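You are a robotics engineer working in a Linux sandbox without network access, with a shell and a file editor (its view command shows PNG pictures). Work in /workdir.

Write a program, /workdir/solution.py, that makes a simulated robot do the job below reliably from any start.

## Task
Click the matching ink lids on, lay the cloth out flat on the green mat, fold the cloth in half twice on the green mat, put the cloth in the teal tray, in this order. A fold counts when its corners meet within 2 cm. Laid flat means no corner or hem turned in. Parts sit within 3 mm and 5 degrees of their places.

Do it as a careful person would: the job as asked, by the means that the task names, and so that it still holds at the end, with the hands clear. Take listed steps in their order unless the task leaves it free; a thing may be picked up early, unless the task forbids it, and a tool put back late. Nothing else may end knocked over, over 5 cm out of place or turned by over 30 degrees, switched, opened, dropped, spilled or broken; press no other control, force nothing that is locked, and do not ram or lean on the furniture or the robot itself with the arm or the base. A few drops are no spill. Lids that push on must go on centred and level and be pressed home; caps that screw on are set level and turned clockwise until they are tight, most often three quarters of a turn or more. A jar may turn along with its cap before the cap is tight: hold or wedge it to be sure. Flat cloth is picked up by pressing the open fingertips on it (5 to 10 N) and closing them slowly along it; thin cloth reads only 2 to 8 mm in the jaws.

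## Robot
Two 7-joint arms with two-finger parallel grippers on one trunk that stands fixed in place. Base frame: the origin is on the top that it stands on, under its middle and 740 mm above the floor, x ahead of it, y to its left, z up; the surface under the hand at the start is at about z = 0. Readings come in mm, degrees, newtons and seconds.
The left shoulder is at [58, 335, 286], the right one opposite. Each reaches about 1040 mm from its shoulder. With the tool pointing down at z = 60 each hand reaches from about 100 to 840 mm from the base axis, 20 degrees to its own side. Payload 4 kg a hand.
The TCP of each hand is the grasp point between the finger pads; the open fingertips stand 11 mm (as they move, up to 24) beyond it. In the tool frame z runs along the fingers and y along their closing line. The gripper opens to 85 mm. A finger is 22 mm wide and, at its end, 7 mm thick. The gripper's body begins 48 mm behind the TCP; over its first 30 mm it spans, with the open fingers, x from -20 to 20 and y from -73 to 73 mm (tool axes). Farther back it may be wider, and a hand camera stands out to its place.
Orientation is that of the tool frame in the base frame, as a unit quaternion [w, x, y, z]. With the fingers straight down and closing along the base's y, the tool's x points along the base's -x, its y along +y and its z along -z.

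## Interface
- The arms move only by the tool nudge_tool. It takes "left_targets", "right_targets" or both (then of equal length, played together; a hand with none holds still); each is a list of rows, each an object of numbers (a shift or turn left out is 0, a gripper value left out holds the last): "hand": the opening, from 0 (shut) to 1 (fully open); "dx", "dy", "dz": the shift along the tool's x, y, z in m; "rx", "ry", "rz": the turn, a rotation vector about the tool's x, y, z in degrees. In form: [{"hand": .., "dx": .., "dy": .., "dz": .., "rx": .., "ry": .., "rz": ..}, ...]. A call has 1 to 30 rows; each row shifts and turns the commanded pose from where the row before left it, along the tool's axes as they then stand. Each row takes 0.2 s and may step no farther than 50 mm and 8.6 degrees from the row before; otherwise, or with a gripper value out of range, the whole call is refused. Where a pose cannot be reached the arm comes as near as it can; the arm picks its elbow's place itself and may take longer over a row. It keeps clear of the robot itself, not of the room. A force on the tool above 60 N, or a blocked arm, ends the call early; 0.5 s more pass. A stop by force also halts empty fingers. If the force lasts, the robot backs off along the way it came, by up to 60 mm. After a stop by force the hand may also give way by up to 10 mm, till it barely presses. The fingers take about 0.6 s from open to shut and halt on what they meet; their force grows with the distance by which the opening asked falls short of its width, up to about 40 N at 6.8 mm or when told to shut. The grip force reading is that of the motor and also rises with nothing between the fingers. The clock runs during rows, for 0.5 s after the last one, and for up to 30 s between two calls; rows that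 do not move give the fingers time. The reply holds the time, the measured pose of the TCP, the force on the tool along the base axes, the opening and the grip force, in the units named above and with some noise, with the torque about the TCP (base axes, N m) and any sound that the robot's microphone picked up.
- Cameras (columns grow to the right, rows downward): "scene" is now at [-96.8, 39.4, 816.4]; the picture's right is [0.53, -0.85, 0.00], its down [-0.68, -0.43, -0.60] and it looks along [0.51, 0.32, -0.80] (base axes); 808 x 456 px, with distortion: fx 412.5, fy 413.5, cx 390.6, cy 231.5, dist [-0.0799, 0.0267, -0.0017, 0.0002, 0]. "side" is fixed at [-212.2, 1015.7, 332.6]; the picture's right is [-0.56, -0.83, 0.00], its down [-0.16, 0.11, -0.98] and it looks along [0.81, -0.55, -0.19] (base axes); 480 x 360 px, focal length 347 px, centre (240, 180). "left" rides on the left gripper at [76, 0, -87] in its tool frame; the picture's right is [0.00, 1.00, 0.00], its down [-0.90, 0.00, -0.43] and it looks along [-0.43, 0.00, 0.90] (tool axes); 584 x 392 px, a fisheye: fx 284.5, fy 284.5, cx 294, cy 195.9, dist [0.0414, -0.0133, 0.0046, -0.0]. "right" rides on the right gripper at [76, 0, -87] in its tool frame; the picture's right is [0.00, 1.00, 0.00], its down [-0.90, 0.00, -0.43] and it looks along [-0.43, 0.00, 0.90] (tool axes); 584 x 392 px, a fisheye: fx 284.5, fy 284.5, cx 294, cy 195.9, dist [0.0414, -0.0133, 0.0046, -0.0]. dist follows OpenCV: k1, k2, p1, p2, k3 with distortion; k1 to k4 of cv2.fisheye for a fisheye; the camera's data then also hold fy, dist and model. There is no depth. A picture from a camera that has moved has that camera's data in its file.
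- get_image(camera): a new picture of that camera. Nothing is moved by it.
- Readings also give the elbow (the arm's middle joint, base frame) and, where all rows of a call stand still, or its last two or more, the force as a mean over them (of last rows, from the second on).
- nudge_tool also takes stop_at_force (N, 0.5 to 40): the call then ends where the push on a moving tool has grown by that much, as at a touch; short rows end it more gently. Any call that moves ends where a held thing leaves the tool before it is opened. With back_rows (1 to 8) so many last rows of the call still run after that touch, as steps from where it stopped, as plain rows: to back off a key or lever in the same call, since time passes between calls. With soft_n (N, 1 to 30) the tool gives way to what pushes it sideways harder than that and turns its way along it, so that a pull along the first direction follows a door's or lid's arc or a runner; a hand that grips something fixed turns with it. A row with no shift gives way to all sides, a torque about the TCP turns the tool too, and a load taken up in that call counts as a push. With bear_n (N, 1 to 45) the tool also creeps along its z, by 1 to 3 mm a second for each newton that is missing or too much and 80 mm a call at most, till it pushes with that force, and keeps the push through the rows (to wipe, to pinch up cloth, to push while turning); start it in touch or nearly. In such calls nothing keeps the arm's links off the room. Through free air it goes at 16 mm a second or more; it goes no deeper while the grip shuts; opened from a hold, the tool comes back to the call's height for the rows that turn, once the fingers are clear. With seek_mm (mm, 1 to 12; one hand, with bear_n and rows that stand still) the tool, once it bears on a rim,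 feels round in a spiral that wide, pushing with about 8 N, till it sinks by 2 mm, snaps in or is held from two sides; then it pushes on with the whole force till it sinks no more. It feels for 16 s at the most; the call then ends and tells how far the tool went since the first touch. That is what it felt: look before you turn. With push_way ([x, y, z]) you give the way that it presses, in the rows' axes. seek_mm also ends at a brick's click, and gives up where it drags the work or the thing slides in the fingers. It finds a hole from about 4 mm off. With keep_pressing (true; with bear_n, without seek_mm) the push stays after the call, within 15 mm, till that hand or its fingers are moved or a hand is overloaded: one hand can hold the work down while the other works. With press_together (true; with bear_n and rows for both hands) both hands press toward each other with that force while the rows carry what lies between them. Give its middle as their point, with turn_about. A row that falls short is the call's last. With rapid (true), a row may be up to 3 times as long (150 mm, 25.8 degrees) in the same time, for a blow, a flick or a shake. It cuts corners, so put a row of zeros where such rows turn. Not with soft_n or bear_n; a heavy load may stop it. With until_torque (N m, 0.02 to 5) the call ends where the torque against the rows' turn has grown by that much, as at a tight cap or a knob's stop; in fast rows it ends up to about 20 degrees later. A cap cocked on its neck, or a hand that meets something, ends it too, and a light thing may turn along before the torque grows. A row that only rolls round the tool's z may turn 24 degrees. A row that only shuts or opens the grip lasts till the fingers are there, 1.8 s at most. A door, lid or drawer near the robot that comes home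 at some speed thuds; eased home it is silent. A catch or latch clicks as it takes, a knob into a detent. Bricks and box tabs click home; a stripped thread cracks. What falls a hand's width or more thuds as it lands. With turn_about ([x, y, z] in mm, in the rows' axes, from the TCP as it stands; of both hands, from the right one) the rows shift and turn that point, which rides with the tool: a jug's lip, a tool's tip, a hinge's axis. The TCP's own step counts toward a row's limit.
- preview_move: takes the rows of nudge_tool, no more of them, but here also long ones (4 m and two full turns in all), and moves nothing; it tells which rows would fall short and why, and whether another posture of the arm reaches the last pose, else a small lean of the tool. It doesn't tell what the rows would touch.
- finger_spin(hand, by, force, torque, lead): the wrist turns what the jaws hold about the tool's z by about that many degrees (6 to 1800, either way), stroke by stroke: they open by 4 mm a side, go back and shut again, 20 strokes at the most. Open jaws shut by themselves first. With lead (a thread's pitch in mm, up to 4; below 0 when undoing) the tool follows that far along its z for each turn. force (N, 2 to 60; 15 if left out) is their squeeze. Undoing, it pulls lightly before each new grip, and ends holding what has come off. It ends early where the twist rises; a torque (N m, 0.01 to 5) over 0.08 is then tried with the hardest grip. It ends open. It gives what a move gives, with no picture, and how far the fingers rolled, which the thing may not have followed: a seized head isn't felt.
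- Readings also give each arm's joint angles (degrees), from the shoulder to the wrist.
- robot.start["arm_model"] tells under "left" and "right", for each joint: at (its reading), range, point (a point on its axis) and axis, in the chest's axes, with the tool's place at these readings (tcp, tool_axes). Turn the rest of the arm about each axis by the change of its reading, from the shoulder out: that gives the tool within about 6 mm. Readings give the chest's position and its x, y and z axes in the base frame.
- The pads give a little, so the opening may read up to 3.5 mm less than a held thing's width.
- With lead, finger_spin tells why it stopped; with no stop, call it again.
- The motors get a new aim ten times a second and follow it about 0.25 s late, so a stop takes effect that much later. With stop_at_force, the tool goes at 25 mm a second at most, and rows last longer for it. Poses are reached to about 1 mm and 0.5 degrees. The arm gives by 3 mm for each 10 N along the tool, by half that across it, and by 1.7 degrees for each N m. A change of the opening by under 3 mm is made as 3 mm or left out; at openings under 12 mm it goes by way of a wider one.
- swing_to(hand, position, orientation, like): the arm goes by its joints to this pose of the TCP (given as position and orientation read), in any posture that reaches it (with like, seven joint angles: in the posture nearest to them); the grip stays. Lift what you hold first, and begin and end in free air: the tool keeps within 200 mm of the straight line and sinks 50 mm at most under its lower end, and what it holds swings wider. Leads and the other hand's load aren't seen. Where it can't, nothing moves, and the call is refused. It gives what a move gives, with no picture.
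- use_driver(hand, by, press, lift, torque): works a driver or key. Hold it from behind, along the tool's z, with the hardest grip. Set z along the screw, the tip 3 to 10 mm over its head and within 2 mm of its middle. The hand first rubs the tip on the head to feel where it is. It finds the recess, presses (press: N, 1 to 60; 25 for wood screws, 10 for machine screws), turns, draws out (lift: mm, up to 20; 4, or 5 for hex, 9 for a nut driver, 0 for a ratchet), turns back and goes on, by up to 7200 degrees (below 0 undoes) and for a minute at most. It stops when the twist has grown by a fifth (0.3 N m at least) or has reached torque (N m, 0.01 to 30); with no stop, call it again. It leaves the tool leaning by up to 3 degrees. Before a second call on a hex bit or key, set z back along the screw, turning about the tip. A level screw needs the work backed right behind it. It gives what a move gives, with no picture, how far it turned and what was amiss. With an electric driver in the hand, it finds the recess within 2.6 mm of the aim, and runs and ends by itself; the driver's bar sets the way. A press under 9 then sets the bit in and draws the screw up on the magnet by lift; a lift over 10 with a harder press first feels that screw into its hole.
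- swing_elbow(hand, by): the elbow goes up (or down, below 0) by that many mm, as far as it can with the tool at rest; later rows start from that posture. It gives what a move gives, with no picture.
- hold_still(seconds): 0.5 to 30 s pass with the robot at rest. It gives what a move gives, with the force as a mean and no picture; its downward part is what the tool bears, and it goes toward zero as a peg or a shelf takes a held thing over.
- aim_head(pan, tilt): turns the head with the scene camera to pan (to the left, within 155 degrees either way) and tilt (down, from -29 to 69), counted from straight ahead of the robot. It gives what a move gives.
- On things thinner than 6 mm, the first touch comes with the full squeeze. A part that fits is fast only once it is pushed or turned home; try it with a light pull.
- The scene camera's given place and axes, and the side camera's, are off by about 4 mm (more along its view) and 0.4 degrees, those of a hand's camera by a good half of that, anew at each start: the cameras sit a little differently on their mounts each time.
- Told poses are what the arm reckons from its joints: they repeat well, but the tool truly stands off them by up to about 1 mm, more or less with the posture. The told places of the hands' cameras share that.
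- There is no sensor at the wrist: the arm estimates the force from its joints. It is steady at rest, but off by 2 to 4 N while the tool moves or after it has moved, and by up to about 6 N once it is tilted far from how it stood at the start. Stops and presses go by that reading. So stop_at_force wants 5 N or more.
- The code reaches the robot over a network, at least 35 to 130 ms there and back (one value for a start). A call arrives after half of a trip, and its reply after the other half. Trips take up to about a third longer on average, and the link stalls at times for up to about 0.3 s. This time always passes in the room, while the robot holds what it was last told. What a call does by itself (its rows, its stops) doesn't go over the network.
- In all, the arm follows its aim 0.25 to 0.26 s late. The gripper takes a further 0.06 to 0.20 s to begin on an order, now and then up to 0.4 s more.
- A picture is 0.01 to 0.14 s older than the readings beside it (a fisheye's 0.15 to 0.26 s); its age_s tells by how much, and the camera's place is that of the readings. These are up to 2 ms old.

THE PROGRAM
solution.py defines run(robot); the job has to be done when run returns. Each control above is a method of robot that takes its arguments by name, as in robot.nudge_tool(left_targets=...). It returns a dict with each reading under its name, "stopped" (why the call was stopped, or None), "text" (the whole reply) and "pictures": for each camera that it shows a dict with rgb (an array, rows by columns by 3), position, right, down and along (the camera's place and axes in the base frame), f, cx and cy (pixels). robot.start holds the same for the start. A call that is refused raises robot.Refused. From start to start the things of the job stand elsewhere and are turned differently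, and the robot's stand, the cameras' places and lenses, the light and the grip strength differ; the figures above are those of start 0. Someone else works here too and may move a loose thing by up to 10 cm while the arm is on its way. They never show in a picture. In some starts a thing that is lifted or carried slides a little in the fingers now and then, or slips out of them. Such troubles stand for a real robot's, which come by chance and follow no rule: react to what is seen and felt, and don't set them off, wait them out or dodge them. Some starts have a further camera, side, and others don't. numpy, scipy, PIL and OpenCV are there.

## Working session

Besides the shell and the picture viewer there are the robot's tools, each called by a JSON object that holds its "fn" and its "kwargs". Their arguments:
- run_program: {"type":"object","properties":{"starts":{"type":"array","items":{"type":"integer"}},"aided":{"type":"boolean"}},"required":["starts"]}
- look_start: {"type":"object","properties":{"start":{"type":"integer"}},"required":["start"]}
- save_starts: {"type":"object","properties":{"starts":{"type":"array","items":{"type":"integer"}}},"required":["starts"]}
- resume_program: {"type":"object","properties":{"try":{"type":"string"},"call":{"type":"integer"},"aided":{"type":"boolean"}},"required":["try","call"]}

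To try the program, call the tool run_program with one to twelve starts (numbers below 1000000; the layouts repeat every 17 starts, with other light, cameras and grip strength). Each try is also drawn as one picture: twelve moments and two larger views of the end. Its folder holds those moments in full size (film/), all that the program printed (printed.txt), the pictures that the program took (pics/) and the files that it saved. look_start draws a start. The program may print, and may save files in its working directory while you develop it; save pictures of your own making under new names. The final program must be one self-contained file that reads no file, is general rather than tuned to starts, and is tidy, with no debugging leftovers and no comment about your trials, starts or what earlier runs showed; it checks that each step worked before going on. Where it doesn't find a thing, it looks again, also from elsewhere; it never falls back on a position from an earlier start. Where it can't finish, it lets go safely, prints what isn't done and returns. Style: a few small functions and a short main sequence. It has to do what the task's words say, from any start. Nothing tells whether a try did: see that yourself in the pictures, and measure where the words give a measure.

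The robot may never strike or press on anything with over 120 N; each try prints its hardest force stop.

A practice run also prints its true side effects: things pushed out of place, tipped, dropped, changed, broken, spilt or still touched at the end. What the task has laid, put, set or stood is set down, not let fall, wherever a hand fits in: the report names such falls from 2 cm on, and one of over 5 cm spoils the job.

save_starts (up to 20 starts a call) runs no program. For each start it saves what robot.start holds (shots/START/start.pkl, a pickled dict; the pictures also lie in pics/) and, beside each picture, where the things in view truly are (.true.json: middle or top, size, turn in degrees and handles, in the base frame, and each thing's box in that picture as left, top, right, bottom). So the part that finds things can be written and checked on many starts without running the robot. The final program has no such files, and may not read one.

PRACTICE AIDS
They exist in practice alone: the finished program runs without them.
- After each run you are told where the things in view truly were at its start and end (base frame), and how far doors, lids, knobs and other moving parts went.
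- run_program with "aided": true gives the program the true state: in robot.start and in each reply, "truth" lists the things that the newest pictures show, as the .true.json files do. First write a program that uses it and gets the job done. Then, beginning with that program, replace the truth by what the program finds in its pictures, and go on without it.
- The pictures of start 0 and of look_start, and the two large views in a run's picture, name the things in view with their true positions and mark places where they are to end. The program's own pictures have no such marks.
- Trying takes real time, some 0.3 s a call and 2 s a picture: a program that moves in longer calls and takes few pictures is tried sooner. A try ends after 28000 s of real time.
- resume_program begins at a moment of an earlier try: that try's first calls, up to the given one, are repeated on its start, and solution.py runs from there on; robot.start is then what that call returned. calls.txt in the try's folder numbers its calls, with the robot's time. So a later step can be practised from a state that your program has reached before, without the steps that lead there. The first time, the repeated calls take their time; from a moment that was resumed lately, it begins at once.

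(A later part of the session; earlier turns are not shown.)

```bash
cd /workdir; cat dev/cloth.py
```

```text
# ---------------------------------------------------------------- looking round

CAMERA = (76, 0, -87)                        # a hand's camera, in the tool frame
PARKED = pose((330, -200), 220, 20)          # where the right hand waits
CLOTH = np.array([277., 316.])               # the cloth's sides, mm


def look_down(arms, xy, yaw, height):
    """A picture from the left hand's camera that has xy in the middle of its clear part."""
    for tilt in range(10, 60, 2):
        eye = np.r_[xy - height * np.tan(np.radians(tilt - 9.5)) * way(yaw), height]
        p = np.r_[eye - attitude(yaw, tilt).apply(CAMERA), yaw, tilt, 0]
        if reaches(L, p):
            break
    arms.raise_elbows()
    arms.insist({L: (p, 85), R: (PARKED, 85)})
    return arms.look(L)


def find_green(arms, name, near, z, sides):
    """Look for the mat or the tray near a place, then beside it, and measure it from above."""
    for aside in (0, 120, -120):
        far = look_down(arms, near + way(135) * aside, 45, 450)
        for picture in (far, None):
            rough = green_thing(picture or arms.look('scene'), near, z, sides)
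            close = rough and green_thing(look_down(arms, rough.middle, rough.yaw, 450), rough.middle, z, sides)
            if close:
                return close
    raise Trouble(f'the {name} cannot be found')


def find_cloth(arms, mat, near, height=470, z=4):
    """Look for the cloth near a place, then elsewhere, till it is seen whole."""
    for xy in (near, mat.middle, mat.at(-300, -130), mat.at(0, -230), mat.at(-500, -100)):
        for _ in range(2):
            view = View(look_down(arms, xy, mat.yaw, height), xy, 300, z, 1.5)
            mask = cloth_mask(view, mat)
            if mask is None:
                break
            cloth = Cloth(view, mask)
            log('   cloth', mat.own(cloth.middle), f'{100 * cloth.area / CLOTH.prod():.0f}', cloth.whole, mat.own(cloth.corners()))  #DBG
            if cloth.whole and gap(cloth.middle, xy) < 120:
                return cloth
            xy, height = cloth.middle, 500
    raise Trouble('the cloth cannot be found')


# ---------------------------------------------------------------- the block of ink pads

def find_block(arms, near):
    for aside in (0, 60, -60):
        ink = ink_things(look_down(arms, near + aside * way(135), 45, 400), LID_ON_PAD[1][1])
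        if not ink:
            arms.go(L, pose((400, 560), 300, 45))
            ink = ink_things(arms.look('scene'), LID_ON_PAD[1][1])
        if ink:
            log('   block', ink.middle, ink.yaw)  #DBG
            return Frame(ink.middle, ink.yaw, BLOCK)
    raise Trouble('the block of ink pads cannot be found')


def move_block(arms, block, goal):
    """Take the block by its long sides and set it down with its middle at goal, turned as it was."""
    for _ in range(4):
        yaw = 20 + wrap(block.yaw - 20, 180)
        tilt = min(over(L, xy, 0, yaw)[4] for xy in (block.middle, goal))
        at = lambda xy, z, opening: (over(L, xy, z - sink(opening), yaw, tilt), opening)
        arms.go(L, at(block.middle, 70, 85))
        if arms.go(L, at(block.middle, 40, 85)) and arms.go(L, at(block.middle, 4, 85), step=5, stop_at_force=10):
            arms.go(L, at(block.middle, 3, 58), at(block.middle, 3, 58))
            arms.go(L, (arms.aim[L], 0))
            held = arms.aim[L]
            shift = np.r_[goal - block.middle, 0, 0, 0, 0]
            if abs(arms.opening(L) - BLOCK[1]) < 6:
                arms.go(L, held + [0, 0, 8, 0, 0, 0], held + shift + [0, 0, 8, 0, 0, 0], step=20)
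                arms.go(L, raised(arms.aim[L] - [0, 0, 11, 0, 0, 0], 0), step=2, stop_at_force=10)
        arms.go(L, (arms.aim[L], 85))
        arms.go(L, raised(arms.aim[L], 100))
        block = find_block(arms, goal)
        if gap(block.middle, goal) < 12:
            return block
    raise Trouble('the block of ink pads could not be moved')


def clear_mat(arms, mat, block, cloth):
    """If the block stands on the mat, set it beside it; returns where the block is then."""
    if mat.outside(rectangle(block.middle, block.yaw, *BLOCK)).min() > 5:
        return block
    spots = [mat.at(-mat.size[0] / 2 - a, b) for a in (125, 165) for b in (80, 110, 50)]
    return move_block(arms, block, max(spots, key=lambda xy: min(Frame(xy, block.yaw, BLOCK).outside(cloth.outline).min(), 50)))


# ---------------------------------------------------------------- handling cloth

PRESS = {L: 9, R: 14}                        # how far the fingertips are aimed into what they press on, mm
WALL = -325                                  # the hands stay to the left of this, in the mat's axes


def sink(opening):
    """How much higher the fingertips stand when open than when shut."""
    return 13 * (opening / 85) ** 2.4


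def over(hand, xy, z, yaw, tilt=0, roll=0):
    """The pose with the shut fingertips' lowest edge at xy, z, as near that tilt as the arm reaches."""
    poses = (pose(xy, z + 11 * abs(np.sin(np.radians(t))), yaw, t, roll) for t in sorted(range(-60, 75), key=lambda t: abs(t - tilt)))
    return next((p for p in poses if reaches(hand, p)), pose(xy, z, yaw, 30))


def turned_to(xy, z, turn, opening):
    """The pose of a tool so turned that has the lowest corner of its fingertips at xy, z."""
    low = np.abs(turn.as_matrix()[2, :2]) @ (11, opening / 2 + 6)
    yaw, pitch, roll = turn.as_euler('ZYX', degrees=True)
    return pose(xy, z + low - sink(opening), yaw, -pitch, wrap(roll - 180))


def leaning(xy, z, yaw):
    """The goal with the left fingertips at xy, z, the tool leaning away from the shoulder as far as the reach asks."""
    axis = np.r_[way(outward(L, xy) - 90), 0]
    for lean in range(80):
        p = turned_to(xy, z, Rotation.from_rotvec(axis * lean, degrees=True) * attitude(yaw, 0), 0)
        if np.linalg.norm(wrist(L, p)) <= REACH[1]:
            break
    return {L: p}


def held(hand, xy, z, bar, splay=0, lean=0, opening=0):
    """The goal with the fingertips' lowest corner at xy, z: tilted along the bar, then leant about it as the reach asks."""
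    for angle in sorted(range(-70, 70), key=lambda angle: abs(angle - lean)) + [lean]:
        turn = Rotation.from_rotvec(np.r_[way(bar), 0] * -angle, degrees=True) * attitude(bar, splay)
        p = turned_to(xy, z, turn, opening)
        if reaches(hand, p):
            break
    return p, opening


class Grip:
    """The fingertips of one hand on the cloth: where they meet, with which yaw and tilt, and from which opening."""

    def __init__(self, hand, xy, yaw, tilt=0, opening=50, floor=2):
        self.hand, self.xy, self.yaw, self.opening, self.floor = hand, xy, yaw, opening, floor
        self.tilt = over(hand, xy, floor - 15, yaw, tilt)[4]

    def at(self, z, opening=0, shift=0, roll=0):
        """The goal that has the fingertips so high above the floor, and shifted so far."""
        return over(self.hand, self.xy + shift, self.floor + z - sink(opening), self.yaw, self.tilt, roll), opening

    def closing(self, share, z=None):
        """The goal with this share of the opening left, pressing unless a height is given."""
        return self.at(z or -PRESS[self.hand], share * self.opening if share > 0.25 else 0)


def pinch(arms, grips):
    """Press the open fingertips on the cloth and close them along it; true if all hands hold cloth."""
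    at = lambda share, z=None: {g.hand: g.closing(share, z) for g in grips}
    if arms.halted(at(1, 110), at(1, 50)) or arms.halted(at(1, 25), at(1, 8), at(1, -2), at(1), step=26):
        return False
    log('NOTE', [arms.reading[g.hand + '_force'] for g in grips])  #DBG
    arms.insist(*map(at, np.linspace(0.9, 0, 10)))
    log('GRIP', [(arms.opening(g.hand), g.tilt) for g in grips])  #DBG
    return holds_cloth(arms, grips)


def holds_cloth(arms, grips):
    return all(1 < arms.opening(g.hand) < 20 for g in grips)


def unpinch(arms, grips):
    """Undo a pinch: press down, open the fingertips along the cloth and lift them."""
    stages = [{g.hand: g.closing(share) for g in grips} for share in np.linspace(0.3, 1, 8)]
    if not arms.halted({g.hand: g.closing(0) for g in grips}, step=15):
        arms.insist(stages[0])
        arms.move(*stages[1:])
    let_go(arms, [g.hand for g in grips], grips[0].opening)


def let_go(arms, hands, opening):
    arms.insist({hand: (arms.aim[hand], opening) for hand in hands})
    arms.insist({hand: raised(arms.aim[hand], 130) for hand in hands}, step=30)


def drag(arms, mat, strokes):
    """Slide the cloth under the shut fingertips, held as upright as the reach allows; each stroke is a start and a shift."""
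    def at(share, z):
        places = {hand: start + share * shift for hand, (start, shift) in strokes.items()}
        return {hand: (over(hand, xy, z + 2 * (mat.outside(xy) < 5) - (hand == R), outward(hand, xy)), 0) for hand, xy in places.items()}

    if not (arms.halted(at(0, 110), at(0, 45)) or arms.halted(at(0, 8), at(0, -1.5), step=20)):
        arms.move(*(at(share, -1.5) for share in (0.25, 0.5, 0.75, 1)), step=10)
        log('NOTE drag', [(arms.reading[hand + '_force'][2], arms.aim[hand][4].round()) for hand in strokes])  #DBG
    arms.insist({hand: raised(arms.aim[hand], 80) for hand in strokes})


# ---------------------------------------------------------------- laying the cloth out

def off_block(xy, yaw, block):
    """The place nearest xy at which the open fingers don't touch the block."""
    while block.outside(rectangle(xy, yaw, 22, 66)).min() < 6:
        xy = xy + 2 * unit(xy - block.at(np.clip(block.own(xy)[0], -80, 80), 0))
    return xy


def facing(cloth, mat, ends):
    """The way that a side of the cloth faces, as the nearest of the mat's own axes."""
    out = way(heading(ends[1] - ends[0]) + 90)
    a, b = mat.axes @ out * np.sign(out @ (np.mean(ends, 0) - cloth.middle))
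    return np.array([np.sign(a), 0] if abs(a) > abs(b) else [0, np.sign(b)])


def clear_grip(mat, block, hand, xy, yaw, tilt):
    """A grip near xy that keeps the fingers off the block, the hand's body above it, and the wrist off the wall."""
    a, b = mat.own(off_block(xy, yaw, block))
    xy = mat.at(a, max(b, WALL))
    for turn in np.linspace(0, wrap(outward(hand, xy) - yaw), 20):
        grip = Grip(hand, xy, yaw + turn, tilt, P['opening'], 2 * (mat.outside(xy) < 0))
        if mat.own((wrist(hand, grip.at(0)[0]) + SHOULDER[hand])[:2])[1] > WALL - 1 and grip.tilt < 48:
            break
    return grip


def spread(arms, mat, block, ends, out, span):
    """Take the cloth at the ends of a side, let it hang and draw it out flat the way that side faces.

    A side that runs along the mat is drawn across the mat; one that runs across it, along the free table beside it.
    """
    along = np.abs(out[::-1])
    ends = dict(zip((R, L), sorted(ends, key=lambda xy: mat.own(xy) @ along)))
    turn = wrap(heading(ends[L] - ends[R]) - heading(along @ mat.axes))
    lane = np.clip(mat.own(rectangle(block.middle, block.yaw, *BLOCK))[:, 1].min() - 175, -180, -140)
    finish = {(0, 1): (span / 2 - 145, 165), (0, -1): (span / 2 - 145, -190), (-1, 0): (-520, lane), (1, 0): (-230, lane)}[tuple(out)]
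    place = lambda hand, back, span: mat.at(*(finish - back * out + (1 if hand == L else -1) * span / 2 * along))
    yaws = {R: mat.yaw + 18 * (out[1] > 0), L: mat.yaw + 45 * along[1]}
    tilts = {hand: over(hand, place(hand, 0, span), -10, yaws[hand], 15 * along[0])[4] for hand in yaws}
    grips = [clear_grip(mat, block, hand, xy, (yaws[L] if hand == L else mat.yaw) + turn, min(tilts[hand], P['tilt'])) for hand, xy in ends.items()]
    hang = lambda back, z, span: {hand: over(hand, place(hand, back, span), z, yaws[hand], tilts[hand]) for hand in yaws}
    if not pinch(arms, grips):
        let_go(arms, yaws, 50)
        return False
    slack = min(max(gap(*ends.values()), 170), span)
    apart = (slack - gap(*ends.values())) / 2 * unit(ends[L] - ends[R])
    arms.move({g.hand: g.at(130, 0, apart if g.hand == L else -apart) for g in grips}, step=35)
    if not holds_cloth(arms, grips):
        log('NOTE lost at first lift')  #DBG
        arms.insist({g.hand: g.at(15) for g in grips}, step=25)
        let_go(arms, yaws, 50)
        return False
    run_up = P['runup'] if out[1] > 0 else 320
    arms.insist(hang(200, 325, slack), hang(run_up, 325, slack), step=35)
    if not arms.move(hang(run_up, 325, span), step=4, stop_at_force=13):
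        span = gap(arms.tip(L), arms.tip(R)) - 12
    log('SPAN', span)  #DBG
    peek(arms, 'hang')  #DBG
    arms.raise_elbows()
    arms.insist(hang(run_up - 20, 270, span), hang(run_up - 230, 55, span), hang(0, 12, span), step=30)
    unpinch(arms, [Grip(hand, place(hand, 0, span), yaws[hand], tilts[hand], P['release'], 2 * (out[1] > 0)) for hand in yaws])
    return True


def shake_out(arms, mat, block, cloth):
    """Lift the cloth by its near right corner till its folds fall open, and lay it where both hands reach it."""
    tip = cloth.outline[mat.own(cloth.outline).sum(1).argmin()]
    hang = lambda a, b, z: {L: over(L, mat.at(a, b), z, mat.yaw - 20)}
    if pinch(arms, [clear_grip(mat, block, L, cloth.within(tip, 55), mat.yaw - 20, 0)]):
        arms.insist({L: raised(arms.aim[L], 200)}, hang(-40, -40, 430), hang(80, -20, 400), step=30)
        peek(arms, 'shaken')  #DBG
        arms.insist(hang(-220, -190, 15), step=30)
        unpinch(arms, [Grip(L, mat.at(-220, -190), mat.yaw - 20, 0, P['release'], 0)])
    let_go(arms, [L], 50)


def best_side(cloth, mat, last):
    """The side to take next: with square corners, in reach, and not the one that was just held."""
    corners = cloth.corners()

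    def merit(ends):
        out = facing(cloth, mat, ends)
        reach = gap(ends, SHOULDER[R][:2]).min() < 980 and mat.own(ends)[:, 1].min() > WALL - 30
        worth = sum(map(cloth.squareness, ends)) + 0.15 * abs(out[1]) - 0.3 * (out @ last > 0) + 2 * reach
        log('   side', out, np.array([cloth.squareness(e) * 100 for e in ends]), gap(*ends), round(worth, 2))  #DBG
        return worth

    return max((corners[[i - 1, i]] for i in range(4)), key=merit)


def flat_frame(cloth, mat):
    """The rectangle that the cloth would cover if its straight hems stayed where they are."""
    def misfit(p):
        outside = Frame(p[:2], p[2], size).outside(cloth.outline[::3])
        return np.sum(np.maximum(outside - 2, 0) / 3 - 1 / (1 + (outside / 4) ** 2))

    around = Frame.round(cloth.outline, mat.yaw)
    size = CLOTH if around.size[0] < 296 else CLOTH[::-1]
    fits = [optimize.minimize(misfit, np.r_[around.at(*(size - around.size) / 2 * sign), around.yaw], method='Powell')
            for sign in product((-1, 1), repeat=2)]
    best = min(fits, key=lambda fit: fit.fun).x
    return Frame(best[:2], best[2], size)


def flaws(cloth, frame):
    """Where the outline falls short of the flat cloth's: by how much, the place and the way out; worst first."""
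    found = []
    for a, b in product((-1, 0, 1), repeat=2):
        if a or b:
            ideal, out = frame.at(*frame.size / 2 * (a, b)), unit(np.array([a, b]) @ frame.axes)
< truncated lines 307-348 >
...        at = lambda far, z: (over(L, corner + far * unit(corner - frame.middle), z, outward(L, corner)), 0)
            arms.go(L, at(-65, 90), at(-65, 35))
            arms.go(L, at(-65, 7), at(10, 7), at(10, 70), step=12)


def smooth(arms, mat, cloth):
    """Slide the cloth off the mat and back on either side, so that the mat's edges turn out tucked hems."""
    for done in range(P['rounds'] + 1):
        if cloth.area < 0.62 * CLOTH.prod() or mat.outside(cloth.middle) > 0:
            break
        frame = flat_frame(cloth, mat)
        flat, b = lies_flat(cloth, frame), mat.own(frame.middle)[1]
        log('FLAWS', mat.own(frame.middle), frame.yaw - mat.yaw, frame.size, [(round(f[0]), frame.own(frame.middle + f[2]).round().astype(int).tolist()) for f in flaws(cloth, frame)])  #DBG
        if flat and in_place(cloth, mat):
            return cloth, True
        beyond = (mat.size[1] - frame.size[1]) / 2 + 54
        if done == 4 and not flat:
            brush(arms, cloth, frame)
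        elif flat or b > beyond - 25:
            slide(arms, mat, cloth, frame, mat.own(place_for(frame, mat).middle)[1])
        elif done < P['rounds'] - 1:
            slide(arms, mat, cloth, frame, beyond if b < -30 else -beyond)
        else:
            break
        cloth = find_cloth(arms, mat, mat.middle)
    return cloth, False


def next_hold(cloth, mat, last):
    """The two places to pinch, the way that their side faces, and how far apart they will be when it is taut."""
    if cloth.area < 0.42 * CLOTH.prod():
        side = cloth.horns()
        return [cloth.within(end, 22) for end in side], facing(cloth, mat, side), P['span1']
    side = best_side(cloth, mat, last)
    out, along = facing(cloth, mat, side), unit(side[1] - side[0])
    ends = side + P['inset'] * way(heading(along) + 90) + [18 * along, -18 * along]
    return ends, out, CLOTH[int(gap(*side) > 290 or out[0] != 0)] - 39 - P['slack']


def lay_flat(arms, mat, block, cloth):
    out, misses = np.zeros(2), 0
    for _ in range(P['passes']):
        ends, out, span = next_hold(cloth, mat, out)
        log('PASS', out, [mat.own(e).round().tolist() for e in ends], gap(ends, SHOULDER[R][:2]).min())  #DBG
        if misses > 1 or gap(ends, SHOULDER[R][:2]).min() > 960:
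            shake_out(arms, mat, block, cloth)
            near, out, misses = mat.at(-80, -100), np.zeros(2), 0
        elif spread(arms, mat, block, ends, out, span):
            near, misses = mat.at(-10, 50 * out[1]) if out[1] else mat.at(-390, -170), 0
        else:
            near, misses = cloth.middle, misses + 1
        cloth, flat = smooth(arms, mat, find_cloth(arms, mat, near))
        if flat:
            return cloth
    raise Trouble('the cloth does not lie flat')


# ---------------------------------------------------------------- folding

def peek(arms, what):  #DBG
    if P.get('peek'): arms.look('side'); report(arms, 'PEEK ' + what)  #DBG


def report(arms, what):  #DBG
    if 'cloth' not in arms.truth: return log(what)  #DBG
    k, m = np.array(arms.truth['cloth']['own_corners'], float), Frame(np.array(arms.truth['green mat']['top'][:2]), 45, (380, 360))  #DBG
    d = gap(k[:, None], k[None]); pairs = min(((d[0, 1], d[2, 3]), (d[0, 3], d[1, 2])), key=max)  #DBG
    log(what, np.c_[m.own(k[:, :2]), k[:, 2]].round().astype(int).tolist(), 'pairs', np.array(pairs).round(), 'all', round(d.max()), 'open', arms.truth['cloth']['lies_open'])  #DBG


def fold_first(arms, mat, cloth):
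    """Lift the cloth by its midline, so that its halves hang together, and lay it down with the crease on the left."""
    flat = Frame.round(cloth.outline, mat.yaw)
    corners = cloth.corners()
    near, far = corners[np.argsort(flat.own(corners)[:, 0])].reshape(2, 2, 2).mean(1) - 1.5 * mat.axes[1]
    grips = [Grip(R, near + P['in1R'] * way(flat.yaw), flat.yaw, 38, P['open1']), Grip(L, far - P['in1L'] * way(flat.yaw), flat.yaw, 10, P['open1'])]
    drop = flat.size[1] / 2 - 27
    crease = drop + 32 - mat.size[1] / 2
    at = lambda b, z, lean=0, opening=0: {g.hand: held(g.hand, mat.at(mat.own(g.xy)[0], crease + b), z, mat.yaw, g.tilt, lean, opening) for g in grips}
    if not pinch(arms, grips):
        return unpinch(arms, grips)
    arms.insist({g.hand: g.at(drop + 35) for g in grips}, at(-280, drop + 25), step=30)
    peek(arms, 'hang1')  #DBG
    arms.insist(at(-150, drop - 18, 10), at(-75, 60, 25), at(-25, 18, 35), at(0, 8, 35), step=18)
    arms.insist(at(0, 8, 35, 18))
    arms.insist(at(18, 30, 35, 18), at(18, 120, 10, 18), step=15)


def on_crease(xy, z, bar, opening=0):
    """The goal for the left hand at a crease that runs along bar, with the cloth to its right."""
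    return {L: held(L, xy, z, bar, 0, 15, opening)}


def take_crease(arms, xy, bar, layers):
    """Rest one fingertip on the cloth at xy and push the crease up against it with the other, which slides on the mat."""
    lean = lambda opening: int(np.clip(P['thick'] * 60 * layers / (opening + 7), 5, 18))
    at = lambda z, opening: {L: held(L, xy + opening / 2 * way(bar + 90), z, bar, 0, lean(opening), opening)}
    arms.move(at(110, 46), at(40, 46))
    if arms.move(at(14, 46), step=5, stop_at_force=14):
        arms.move(at(-1, 46), step=7)
        log('NOTE', arms.reading[L + '_force'], arms.aim[L])  #DBG
        arms.insist(*(at(-1, opening) for opening in range(41, 10, -5)), at(2, 0), at(2, 0))
    else:
        arms.go(L, (arms.aim[L], 0))
    if P.get('peek2'): arms.look(L)  #DBG
    log('GRIP', arms.opening(L))  #DBG
    return 1 < arms.opening(L) < 14


def leave_crease(arms):
    here = arms.aim[L]
    arms.insist({L: (here + [0, 0, 2, 0, 0, 0], 20)})
    arms.insist({L: here + np.r_[11 * way(here[3] + 90), 25, 0, 0, 0]}, {L: here + np.r_[8 * way(here[3] + 90), 90, 0, 0, 0]}, step=15)


def tow_to_edge(arms, mat, strip, edge, bite):
    """Draw the strip round a bend, like a trailer, till it lies across the mat and its leading end juts over the table's edge."""
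    hitch = strip.at(strip.size[0] / 2 - 20, bite - strip.size[1] / 2)
    arm, ahead = gap(hitch, strip.middle), heading(hitch - strip.middle)
    length, turn = arm + strip.size @ strip.size / 12 / arm, mat.yaw + 86 - strip.yaw
    place = lambda t, radius: hitch + length * (way(ahead + t) - way(ahead)) + radius * (way(ahead + t + 90) - way(ahead + 90))
    radius = min(range(0, 400, 4), key=lambda radius: abs(mat.own(place(turn, radius))[1] - edge)) if turn < -30 else 0
    a, b = mat.own(place(turn, radius))
    if take_crease(arms, hitch, strip.yaw - 180, 2):
        bend = [on_crease(place(t, radius), 10, strip.yaw + t - 180) for t in np.linspace(0, turn, 13)]
        log('NOTE tow', length, radius, a, b)  #DBG
        arms.move(*bend, on_crease(mat.at(a + 0.45 * (edge - b), edge + P['past']), 10, mat.yaw - 94), step=25)
    leave_crease(arms)


def edgewise(xy, z, bar, lean, opening=0):
    """The goal for the left hand with the middle of its fingertips at xy, z, leant so far to the left of bar."""
    yaw, pitch, roll = (Rotation.from_rotvec(np.r_[way(bar), 0] * -lean, degrees=True) * attitude(bar, 15)).as_euler('ZYX', degrees=True)
    return {L: (pose(xy, z, yaw, -pitch, wrap(roll - 180)), opening)}


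def feel_edge(arms, mat):
    """How far to the left of the mat's middle the table ends, felt from the side till two touches agree."""
    at = lambda b, z=0, lean=85: edgewise(mat.at(0, b), z, mat.yaw, lean, 38)
    side, felt = mat.size[1] / 2, [np.inf]
    arms.move(at(side + 90, 150, 40), at(side + 90, 45, 75))
    if arms.move(at(side + 90), step=8, stop_at_force=12):
        for step in (5, 2, 2, 2, 2):
            arms.move(at(side), step=step, stop_at_force=7)
            felt.append(mat.own(arms.tip(L)[:2])[1])
            log('NOTE touch', felt[-1], arms.reading[L + '_force'], arms.reading['stopped'])  #DBG
            arms.move(at(felt[-1] + 9))
            if abs(felt[-1] - felt[-2]) < 3:
                break
    arms.move(at(side + 70, 60, 70), at(side + 60, 160, 30))
    if len(felt) < 2 or abs(felt[-1] - felt[-2]) >= 3:
        raise Trouble('the edge of the table cannot be felt')
    return felt[-1]


def fold_second(arms, mat, strip, edge):
    """Take both layers of the jutting end by their faces and turn it over like a page; false if they weren't caught."""
    out, bar, length = way(strip.yaw), strip.yaw - 90, strip.size[0]
    right = strip.at(-length / 2, strip.size[1] / 2 - P['grip2'])
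    along = lambda b: right + out * (b - mat.own(right)[1]) / (out @ mat.axes[1])
    at = lambda b, z=0, opening=38, lean=85: edgewise(along(b), z, bar, lean, opening)
    start = along(edge + 6)
    depth = length - gap(start, right)
    goal = right + (depth + P['short']) * out
    arms.move(at(edge + 55, 150, lean=40), at(edge + 55, 30, lean=70), at(edge + 50, -5, lean=70))
    arms.move(at(edge + 12, -5, lean=70), at(edge + 12), at(edge + 6), step=15)
    arms.insist(*(at(edge + 6, 0, opening) for opening in (25, 15, 0, 0)))
    log('GRIP', arms.opening(L), 'depth', depth)  #DBG
    if not 1.5 < arms.opening(L) < 7:
        arms.insist(at(edge + 6))
        arms.insist(at(edge + 55), at(edge + 55, 150, lean=40))
        return False
    page = lambda t: edgewise(goal + (start - goal) * (1 + np.cos(np.pi * t)) / 2, P['z2'] * t + P['apex'] * length * np.sin(np.pi * t), bar, 85 - (85 + P['lean2']) * t)
    if arms.halted(*map(page, np.linspace(0, 1, 13)[1:]), step=18):
        let_go(arms, [L], 18)
        return True
    peek(arms, 'over')  #DBG
    leave = lambda back, z, lean=-P['lean2']: edgewise(goal - back * out, z, bar, lean, 18)
    arms.insist(leave(0, P['z2'] + 5))
    arms.insist(leave(25, P['z2'] + 9), leave(30, 120, -30), step=15)
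    peek(arms, 'left')  #DBG
    pat(arms, right + 18 * out + (P['grip2'] - 16) * way(bar + 180), bar)
    return True


def pat(arms, xy, yaw):
    """Press the loose corners down on one another."""
    at = lambda z: {L: (over(L, xy, z, yaw), 0)}
    arms.move(at(90), at(40))
    arms.move(at(4), step=8)
    log('NOTE pat', arms.reading[L + '_force'])  #DBG
    arms.insist(at(90))


def is_rectangle(cloth, size, tolerance):
    """Whether the outline has four straight sides of these lengths."""
    corners = cloth.corners()
    sides = gap(corners, np.roll(corners, 1, 0))
    off = min((sides - np.tile(sizes, 2) for sizes in (size, size[::-1])), key=lambda d: np.abs(d).max())
    bent = max(abs(cv2.pointPolygonTest(np.float32(corners), tuple(map(float, xy)), True)) for xy in cloth.outline[::3])
    log('VERDICT', size, sides, off, bent, gap(corners[0], corners[2]) - gap(corners[1], corners[3]), cloth.area / CLOTH.prod() * 100, 'rumpled', cloth.rumpled())  #DBG
    return max(np.abs(off).max(), bent + 4) < tolerance


def as_strip(cloth, mat, size):
    """The rectangle of the once folded cloth, with the crease on its right; its leading end may be out of sight."""
    seen = max((Frame.round(cloth.outline, mat.yaw + turn) for turn in (90, 180)), key=lambda frame: frame.size[0])
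    jutting = mat.own(cloth.outline)[:, 1].max() > mat.size[1] / 2 + 12
    if abs(seen.size[1] - size[1]) < 16 and seen.size[0] > size[0] - (75 if jutting else 16):
        return Frame(seen.at((size[0] + 3 - seen.size[0]) / 2 * jutting, 0), seen.yaw, size)


def corners_meet(cloth, strip):
    """Whether the packet is smooth and square, and nothing juts far beyond the corners that lay still."""
    beyond = (strip.own(cloth.outline) * (-1, 1) - strip.size / 2)
    beyond = np.maximum(beyond[np.linalg.norm(beyond, axis=1) < 40].max(0, initial=-40), 0)
    log('VERDICT beyond', beyond)  #DBG
    return is_rectangle(cloth, strip.size / (2, 1), P['tol2']) and cloth.rumpled() < 400 and np.linalg.norm(beyond) < P['beyond']


def fold_twice(arms, mat, edge, cloth):
    """Fold the flat cloth; returns the packet, or None if a fold went wrong."""
    size = flat_frame(cloth, mat).size / (1, 2)
    fold_first(arms, mat, cloth)
    cloth = find_cloth(arms, mat, mat.at(-30, -80), 400, 6)
    if not is_rectangle(cloth, size, P['tol1']):
        report(arms, 'STAGE BAD STRIP')  #DBG
        return None
    for bite in P['bites']:
        report(arms, 'STAGE STRIP')  #DBG
        strip = as_strip(cloth, mat, size)
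        if not strip:
            return None
        jut = mat.own(strip.at(size[0] / 2, 0))[1] - edge
        log('NOTE strip', strip.yaw - mat.yaw, strip.size, jut)  #DBG
        if abs(strip.yaw - mat.yaw - 90) > 10 or jut < 15:
            tow_to_edge(arms, mat, strip, edge, bite)
        elif jut > 37:
            return None
        elif fold_second(arms, mat, strip, edge):
            cloth = find_cloth(arms, mat, strip.at(-size[0] / 4, 0), 330, 8)
            report(arms, 'STAGE PACKET'); arms.look('side')  #DBG
            return Frame.round(cloth.outline, mat.yaw) if corners_meet(cloth, strip) else None
        cloth = find_cloth(arms, mat, mat.at(-10, 60), 400, 6)


# ---------------------------------------------------------------- into the tray

def way_into_tray(tray, hitch, ahead, packet):
    """The stages that draw the packet over the rim in a curve that leaves it square in the tray."""
    goal, final = tray.at(*(packet.size[::-1] / 2 - P['nose']) * (1, -1)), tray.yaw - P['final']
    scale = gap(hitch, goal)
    knots = [hitch, hitch + 0.39 * scale * way(ahead), goal - 0.9 * scale * way(final), goal]
    stages, axle = [], hitch - 131 * way(ahead)
    for t in np.linspace(0, 1, 25):
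        xy = np.array([(1 - t) ** 3, 3 * t * (1 - t) ** 2, 3 * t * t * (1 - t), t ** 3]) @ knots
        axle = xy - 131 * unit(xy - axle)
        z = min(np.interp(tray.outside(xy), (30, 110), (48, 18)), 16 + 0.4 * gap(xy, goal))
        stages.append(leaning(xy, z, heading(xy - axle) - 90))
    return stages


def put_in_tray(arms, mat, packet):
    """Tow the packet by the corner where its creases meet, since all its layers are tied there."""
    for _ in range(P['tows']):
        tray = find_green(arms, 'tray', mat.at(300, 0), 26, (170, 270))
        cloth = find_cloth(arms, mat, packet.middle, 350, 8)
        expected = mat.yaw + np.interp(mat.own(cloth.middle)[0], (30, 300), (43, -35))
        tip = max(cloth.corners(), key=lambda xy: xy @ way(expected))
        ahead = heading(tip - cloth.middle)
        hitch = tip - P['bite2'] * way(ahead)
        if take_crease(arms, hitch, ahead - 90, 4):
            arms.move(*way_into_tray(tray, hitch, ahead, packet), step=18)
        leave_crease(arms)
        cloth = find_cloth(arms, mat, arms.tip(L)[:2] - 70 * way(arms.aim[L][3] + 90), 380, 10)
        report(arms, 'STAGE TRAY'); arms.look('side')  #DBG
        log('NOTE tray', tray.outside(cloth.outline).max())  #DBG
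        is_rectangle(cloth, packet.size, 0)  #DBG
        if tray.outside(cloth.outline).max() < 3:
            return
        packet = Frame(cloth.middle, packet.yaw, packet.size)
    raise Trouble('the cloth is not in the tray')
```

```bash
cd /workdir; sed -n 300,352p dev/cloth.py; cat dev/m3.py dev/par.py dev/t.sh; cat dev/table.py dev/vision.py
```

```text
def flaws(cloth, frame):
    """Where the outline falls short of the flat cloth's: by how much, the place and the way out; worst first."""
    found = []
    for a, b in product((-1, 0, 1), repeat=2):
        if a or b:
            ideal, out = frame.at(*frame.size / 2 * (a, b)), unit(np.array([a, b]) @ frame.axes)
            edge = cloth.outline[gap(cloth.outline, ideal).argmin()]
            found.append(((ideal - edge) @ out - 3 * abs(a * b), edge, out))
    return sorted(found, key=lambda flaw: -flaw[0])


def lies_flat(cloth, frame):
    """Whether the outline follows the flat cloth's all the way round."""
    log('   flat?', -frame.outside(cloth.outline).min(), frame.outside(cloth.outline).max())  #DBG
    outside = frame.outside(cloth.outline)
    return outside.min() > -9.5 and outside.max() < 15


def place_for(frame, mat):
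    """Where on the mat the flat cloth belongs: at its near right corner, which both hands reach best."""
    return Frame(mat.at(*(frame.size - mat.size) / 2 + (22, 20)), mat.yaw, frame.size)


def in_place(cloth, mat):
    own = mat.own(cloth.corners())
    return mat.outside(cloth.outline).max() < -5 and np.sort(own[:, 0])[1] < -145


def slide(arms, mat, cloth, frame, b):
    """Pull the cloth by its left or right hem till its middle is at b; what is tucked under behind rolls out."""
    side = 1 if b > mat.own(frame.middle)[1] else -1
    goal = Frame(mat.at(mat.own(place_for(frame, mat).middle)[0], b), mat.yaw, frame.size)
    own, strokes = frame.own(cloth.outline), {}
    for hand, end in ((R, -1), (L, 1)):
        cornered = gap(own, frame.size / 2 * (end, side)).min() < 12
        a, hem = own[np.argmax(side * own[:, 1] - 3 * np.abs(end * own[:, 0] - frame.size[0] / 2 + (25 if cornered else 65)))]
        start = frame.at(a, hem - side * 18)
        strokes[hand] = (start, goal.at(a, side * (frame.size[1] / 2 - 18)) - start)
    log('SLIDE', side, round(b), [(mat.own(s[0]).round().tolist(), (s[1] @ mat.axes.T).round().tolist()) for s in strokes.values()])  #DBG
    drag(arms, mat, strokes)


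def brush(arms, cloth, frame):
    """Stroke outwards, just above the flat cloth, over each corner that may be standing up."""
    for corner in rectangle(frame.middle, frame.yaw, *frame.size):
        if gap(cloth.outline, corner).min() > 14:
            log('BRUSH', frame.own(corner))  #DBG
            at = lambda far, z: (over(L, corner + far * unit(corner - frame.middle), z, outward(L, corner)), 0)
            arms.go(L, at(-65, 90), at(-65, 35))
            arms.go(L, at(-65, 7), at(10, 7), at(10, 70), step=12)




# ---------------------------------------------------------------- the job

def run(robot):
    arms = Arms(robot)
    pick = lambda *v: v[arms.rng.integers(len(v))]
    P.update(flip=pick(False, False, True), grip2=pick(56, 62))
    log('PARAM', P['flip'], P['grip2'])
    try:
        mat = find_green(arms, 'mat', way(45) * 850, 2, (300, 460))
        ink = put_lids_on(arms, mat)
        log('STAGE LIDS', arms.reading['time_s'])
        edge = feel_edge(arms, mat)
        home = find_block(arms, ink.middle)
        cloth = find_cloth(arms, mat, mat.at(-300, -130), 430, 8)
        block = clear_mat(arms, mat, home, cloth)
        for _ in range(3):
            cloth = lay_flat(arms, mat, block, cloth)
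            report(arms, 'STAGE FLAT')
            packet = fold_twice(arms, mat, edge, cloth)
            if packet:
                break
            cloth = find_cloth(arms, mat, mat.middle)
        else:
            raise Trouble('the cloth is not folded')
        put_in_tray(arms, mat, packet)
        block = find_block(arms, block.middle)
        if gap(block.middle, home.middle) > 30:
            move_block(arms, block, home.middle)
        log('STAGE DONE', arms.reading['time_s'])
    except Trouble as t:
        log('FAILED', t, arms.reading['time_s'])


P = dict(passes=8, rounds=7, inset=18, opening=46, slack=6, tilt=25, release=60, peek=True, open1=38, in1R=24, in1L=14, runup=410, span1=250,
         short=4, grip2=62, z2=17, lean2=45, apex=0.37, tol1=15, tol2=22, beyond=17, thick=1.4, bites=(24, 32, 28, 36, 30, 24), bite2=32, nose=26, final=52, past=4, tows=4)
cd /workdir; (cat dev/par.py dev/$1; echo "P.update($2)") > /tmp/main.py; bash dev/build.sh /tmp/main.py >/dev/null


# ---------------------------------------------------------------- mat, tray and cloth in pictures

class Frame:
    """A level rectangle. Its own axes: a along yaw, b to the left of that."""

    def __init__(self, middle, yaw, size):
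        self.middle, self.yaw, self.size = np.asarray(middle, float), yaw, np.asarray(size, float)
        self.axes = np.array([way(yaw), way(yaw + 90)])

    @classmethod
    def round(cls, points, yaw):
        """The smallest rectangle round the points, its first axis within 45 degrees of yaw."""
        yaw += wrap(cv2.minAreaRect(np.float32(points))[2] - yaw, 90)
        own = points @ np.array([way(yaw), way(yaw + 90)]).T
        low, high = own.min(0), own.max(0)
        return cls((low + high) / 2 @ np.array([way(yaw), way(yaw + 90)]), yaw, high - low)

    def at(self, a, b):
        return self.middle + np.array([a, b]) @ self.axes

    def own(self, xy):
        return (xy - self.middle) @ self.axes.T

    def outside(self, xy):
        """How far points lie outside the rectangle; below 0 within it."""
        return (np.abs(self.own(xy)) - self.size / 2).max(-1)


def green_thing(picture, near, z, sides):
    """The green or teal rectangle with sides in that range whose top is at height z, or None."""
    view = View(picture, near, 450, z, 2.0)
    green = view.seen & (view.redness < -0.1) & (view.blueness > 1.3 * view.redness)
    for least in (21, 3):
        for part in view.blobs(view.tidied(green, 5, least), 3e3, 2e5):
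            frame = Frame.round(view.xy[part], heading(view.xy[part].mean(0)))
            if sides[0] < frame.size.min() and frame.size.max() < sides[1]:
                log('   green', frame.middle, frame.yaw, frame.size)  #DBG
                return frame


def cloth_mask(view, mat):
    """The largest pale patch on the table that has not the colour of the wood, the mat or the tray."""
    a, b = np.moveaxis(mat.own(view.xy), 2, 0)
    table = view.seen & (b < mat.size[1] / 2 + 20) & (b > -400) & (a < 440)
    chroma = np.dstack([view.redness, view.blueness])
    wood = np.median(chroma[table & view.coloured('wood')], 0)
    green = table & (view.redness < -0.15)
    green = np.median(chroma[green], 0) if green.sum() > 500 else wood - (0.6, -0.2)
    pale = table & (view.blueness > 0.6 * wood[1]) & (view.redness > 0.4 * green[0]) & (view.redness < wood[0] + 0.1)
    core = view.blobs(view.tidied(pale & (view.blueness < 0.15), 1, 25), 3000, 2e5)
    if not core:
        return None
    own, beyond = np.median(chroma[core[0]], 0), mat.outside(view.xy)
    off, teal = gap(chroma, own), np.where(beyond > 10, gap(chroma, own + (-0.22, 0.12)), 1)
    mask = table & (off < np.min([0.6 * gap(chroma, wood), gap(chroma, green), teal], 0)) & (off < 0.3)
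    labels, _ = ndimage.label(ndimage.binary_fill_holes(view.tidied(view.tidied(mask, 1, 5), 5, 9)))
    mask = labels == np.bincount(labels[core[0] & (labels > 0)], minlength=2).argmax()
    return mask & (beyond < -4) if (mask & (beyond > 0)).sum() * view.grain ** 2 < 600 else mask


class Cloth:
    """The outline of the cloth as seen from above."""

    def __init__(self, view, mask):
        self.view, self.mask = view, mask
        line = max(cv2.findContours(mask.astype(np.uint8), cv2.RETR_EXTERNAL, cv2.CHAIN_APPROX_NONE)[0], key=len)[:, 0]
        self.outline = view.xy[line[:, 1], line[:, 0]]
        self.middle, self.area = view.xy[mask].mean(0), mask.sum() * view.grain ** 2
        self.whole = not (ndimage.binary_dilation(mask, iterations=3) & ~ndimage.binary_erosion(view.seen)).any()

    def within(self, tip, depth):
        """The place on the cloth so far in from a tip of its outline."""
        near = self.view.xy[self.mask & (gap(self.view.xy, tip) < 45)]
        return tip + depth * unit(near.mean(0) - tip)

    def squareness(self, tip):
        """How well the outline at a tip matches a square corner, from 0 to 1."""
        inward = heading(self.within(tip, 1) - tip)
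        rays = self.view.xy - (tip - 3 * way(inward))
        near = np.linalg.norm(rays, axis=2) < 70
        wedge = (rays @ way(inward - 45) > 0) & (rays @ way(inward + 45) > 0)
        return (near & wedge & self.mask).sum() / (near & (wedge | self.mask)).sum()

    def rumpled(self):
        """The area of the dark lines that folds and ruffles cast well within the outline, in square mm."""
        view = self.view
        lines = cv2.morphologyEx(view.light, cv2.MORPH_BLACKHAT, view.disc(25)) > 0.15
        return (lines & (cv2.erode(self.mask.astype(np.uint8), view.disc(40)) > 0)).sum() * view.grain ** 2

    def corners(self):
        """The four points of the outline that span most, counterclockwise."""
        hull = cv2.approxPolyDP(cv2.convexHull(np.float32(self.outline)), 2, True)[:, 0]
        return np.array(max(combinations(hull, 4), key=lambda four: cv2.contourArea(np.array(four))), float)

    def horns(self):
        """The two tips on either side of the deepest bay of the outline."""
        ends = np.sort(cv2.convexHull(np.float32(self.outline), returnPoints=False)[:, 0])
        stretches = [self.outline.take(range(i, j + 1), 0, mode='wrap') for i, j in zip(ends, [*ends[1:], ends[0] + len(self.outline)])]
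        depth = lambda s: np.abs((s - s[0]) @ way(heading(s[-1] - s[0]) + 90)).max()
        bay = max(stretches, key=lambda s: depth(s) + min(gap(s[0], s[-1]) - 130, 0))
        return bay[[0, -1]]


# ---------------------------------------------------------------- seeing

HUES = {'red': (-28, 28, 0.28), 'green': (-143, -100, 0.12), 'blue': (115, 185, 0.12),
        'mat': (-178, -143, 0.2), 'wood': (-100, -32, 0.17)}   # from, to, least saturation


def project(picture, points):
    """The pixels at which a picture shows these points; NaN for those behind the camera."""
    rays = np.asarray(points, float) - picture['position']
    x, y, z = (rays @ np.asarray(picture[axis]) for axis in ('right', 'down', 'along'))
    k = list(picture.get('dist', [0] * 5))
    z = np.where(z > 1, z, np.nan)
    if picture.get('model') == 'fisheye':
        r = np.hypot(x, y) + 1e-9
        t = np.arctan2(r, z)
        scale = t * np.polyval([*k[3::-1], 1], t * t) / r
        u, v = x * scale, y * scale
    else:
        x, y = x / z, y / z
        r2 = np.where(x * x + y * y < 3, x * x + y * y, np.nan)
        scale = np.polyval([k[4], k[1], k[0], 1], r2)
        u = x * scale + 2 * k[2] * x * y + k[3] * (r2 + 2 * x * x)
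        v = y * scale + 2 * k[3] * x * y + k[2] * (r2 + 2 * y * y)
    return picture['cx'] + picture['f'] * u, picture['cy'] + picture.get('fy', picture['f']) * v


class View:
    """A picture redrawn as a map of the level plane at height z, round a centre."""

    def __init__(self, picture, centre, half, z, grain=1.0):
        self.eye, self.z, self.grain = np.asarray(picture['position'], float), z, grain
        self.origin = np.asarray(centre[:2], float) - half
        ticks = np.arange(0, 2 * half, grain)
        self.xy = self.origin + np.dstack(np.meshgrid(ticks, ticks))
        u, v = project(picture, np.dstack([self.xy, np.full(self.xy.shape[:2], z)]))
        u, v = (np.nan_to_num(c, nan=-9).astype(np.float32) for c in (u, v))
        rgb = cv2.GaussianBlur(picture['rgb'].astype(np.float32), (0, 0), 0.6)
        self.rgb = cv2.remap(rgb, u, v, cv2.INTER_LINEAR)
        self.seen = (u > 1) & (v > 1) & (u < rgb.shape[1] - 2) & (v < rgb.shape[0] - 2)
        if picture.get('model') == 'fisheye':
            du, dv = (u - picture['cx']) / picture['f'], (v - picture['cy']) / picture['f']
            self.seen &= (np.hypot(du, dv) < 1.03) & ((dv < 0.11) | ((abs(du) < 0.28) & (dv < 0.5)))
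        r, self.light, b = np.moveaxis(np.log(self.rgb + 4), 2, 0)
        self.redness, self.blueness = r - self.light, b - self.light

    def coloured(self, name):
        low, high, least = HUES[name]
        hue = np.degrees(np.arctan2(self.blueness, self.redness))
        return (self.seen & ((hue - low) % 360 < high - low) & (self.rgb.max(2) > 25)
                & (np.hypot(self.redness, self.blueness) > least))

    def disc(self, diameter):
        return cv2.getStructuringElement(cv2.MORPH_ELLIPSE, (int(diameter / self.grain) | 1,) * 2)

    def tidied(self, mask, bridge, least):
        """The mask without gaps under bridge mm and without parts thinner than least mm."""
        mask = cv2.morphologyEx(mask.astype(np.uint8), cv2.MORPH_CLOSE, self.disc(bridge))
        return cv2.morphologyEx(mask, cv2.MORPH_OPEN, self.disc(least)) > 0

    def blobs(self, mask, smallest, largest):
        """The connected parts of a mask whose area in square mm is in the range, large ones first."""
        labels, count = ndimage.label(mask)
        areas = np.bincount(labels.ravel(), minlength=count + 1) * self.grain ** 2
        return [labels == i for i in np.argsort(-areas) if i and smallest <= areas[i] <= largest]

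    def at(self, mask, xy):
        """The values of a map at these places."""
        col, line = np.moveaxis((np.asarray(xy) - self.origin) / self.grain, -1, 0)
        return ndimage.map_coordinates(mask.astype(np.float32), [np.atleast_1d(line), np.atleast_1d(col)], order=1)

    def drawn(self, xy, z):
        """Where the map shows a point that is at height z."""
        return self.eye[:2] + (xy - self.eye[:2]) * (self.eye[2] - self.z) / (self.eye[2] - z)

    def inside(self, points):
        """How far each place of the map lies within the hull of the points, in mm."""
        hull = cv2.convexHull(np.float32(points))[:, 0]
        sides = np.roll(hull, -1, 0) - hull
        inward = sides[:, ::-1] * [-1, 1] / (np.linalg.norm(sides, axis=1, keepdims=True) + 1e-9)
        return (self.xy @ inward.T - (hull * inward).sum(1)).min(2)


def rectangle(centre, yaw, length, width):
    return np.array([centre + a * length / 2 * way(yaw) + b * width / 2 * way(yaw + 90)
                     for a, b in ((1, 1), (-1, 1), (-1, -1), (1, -1))])
```

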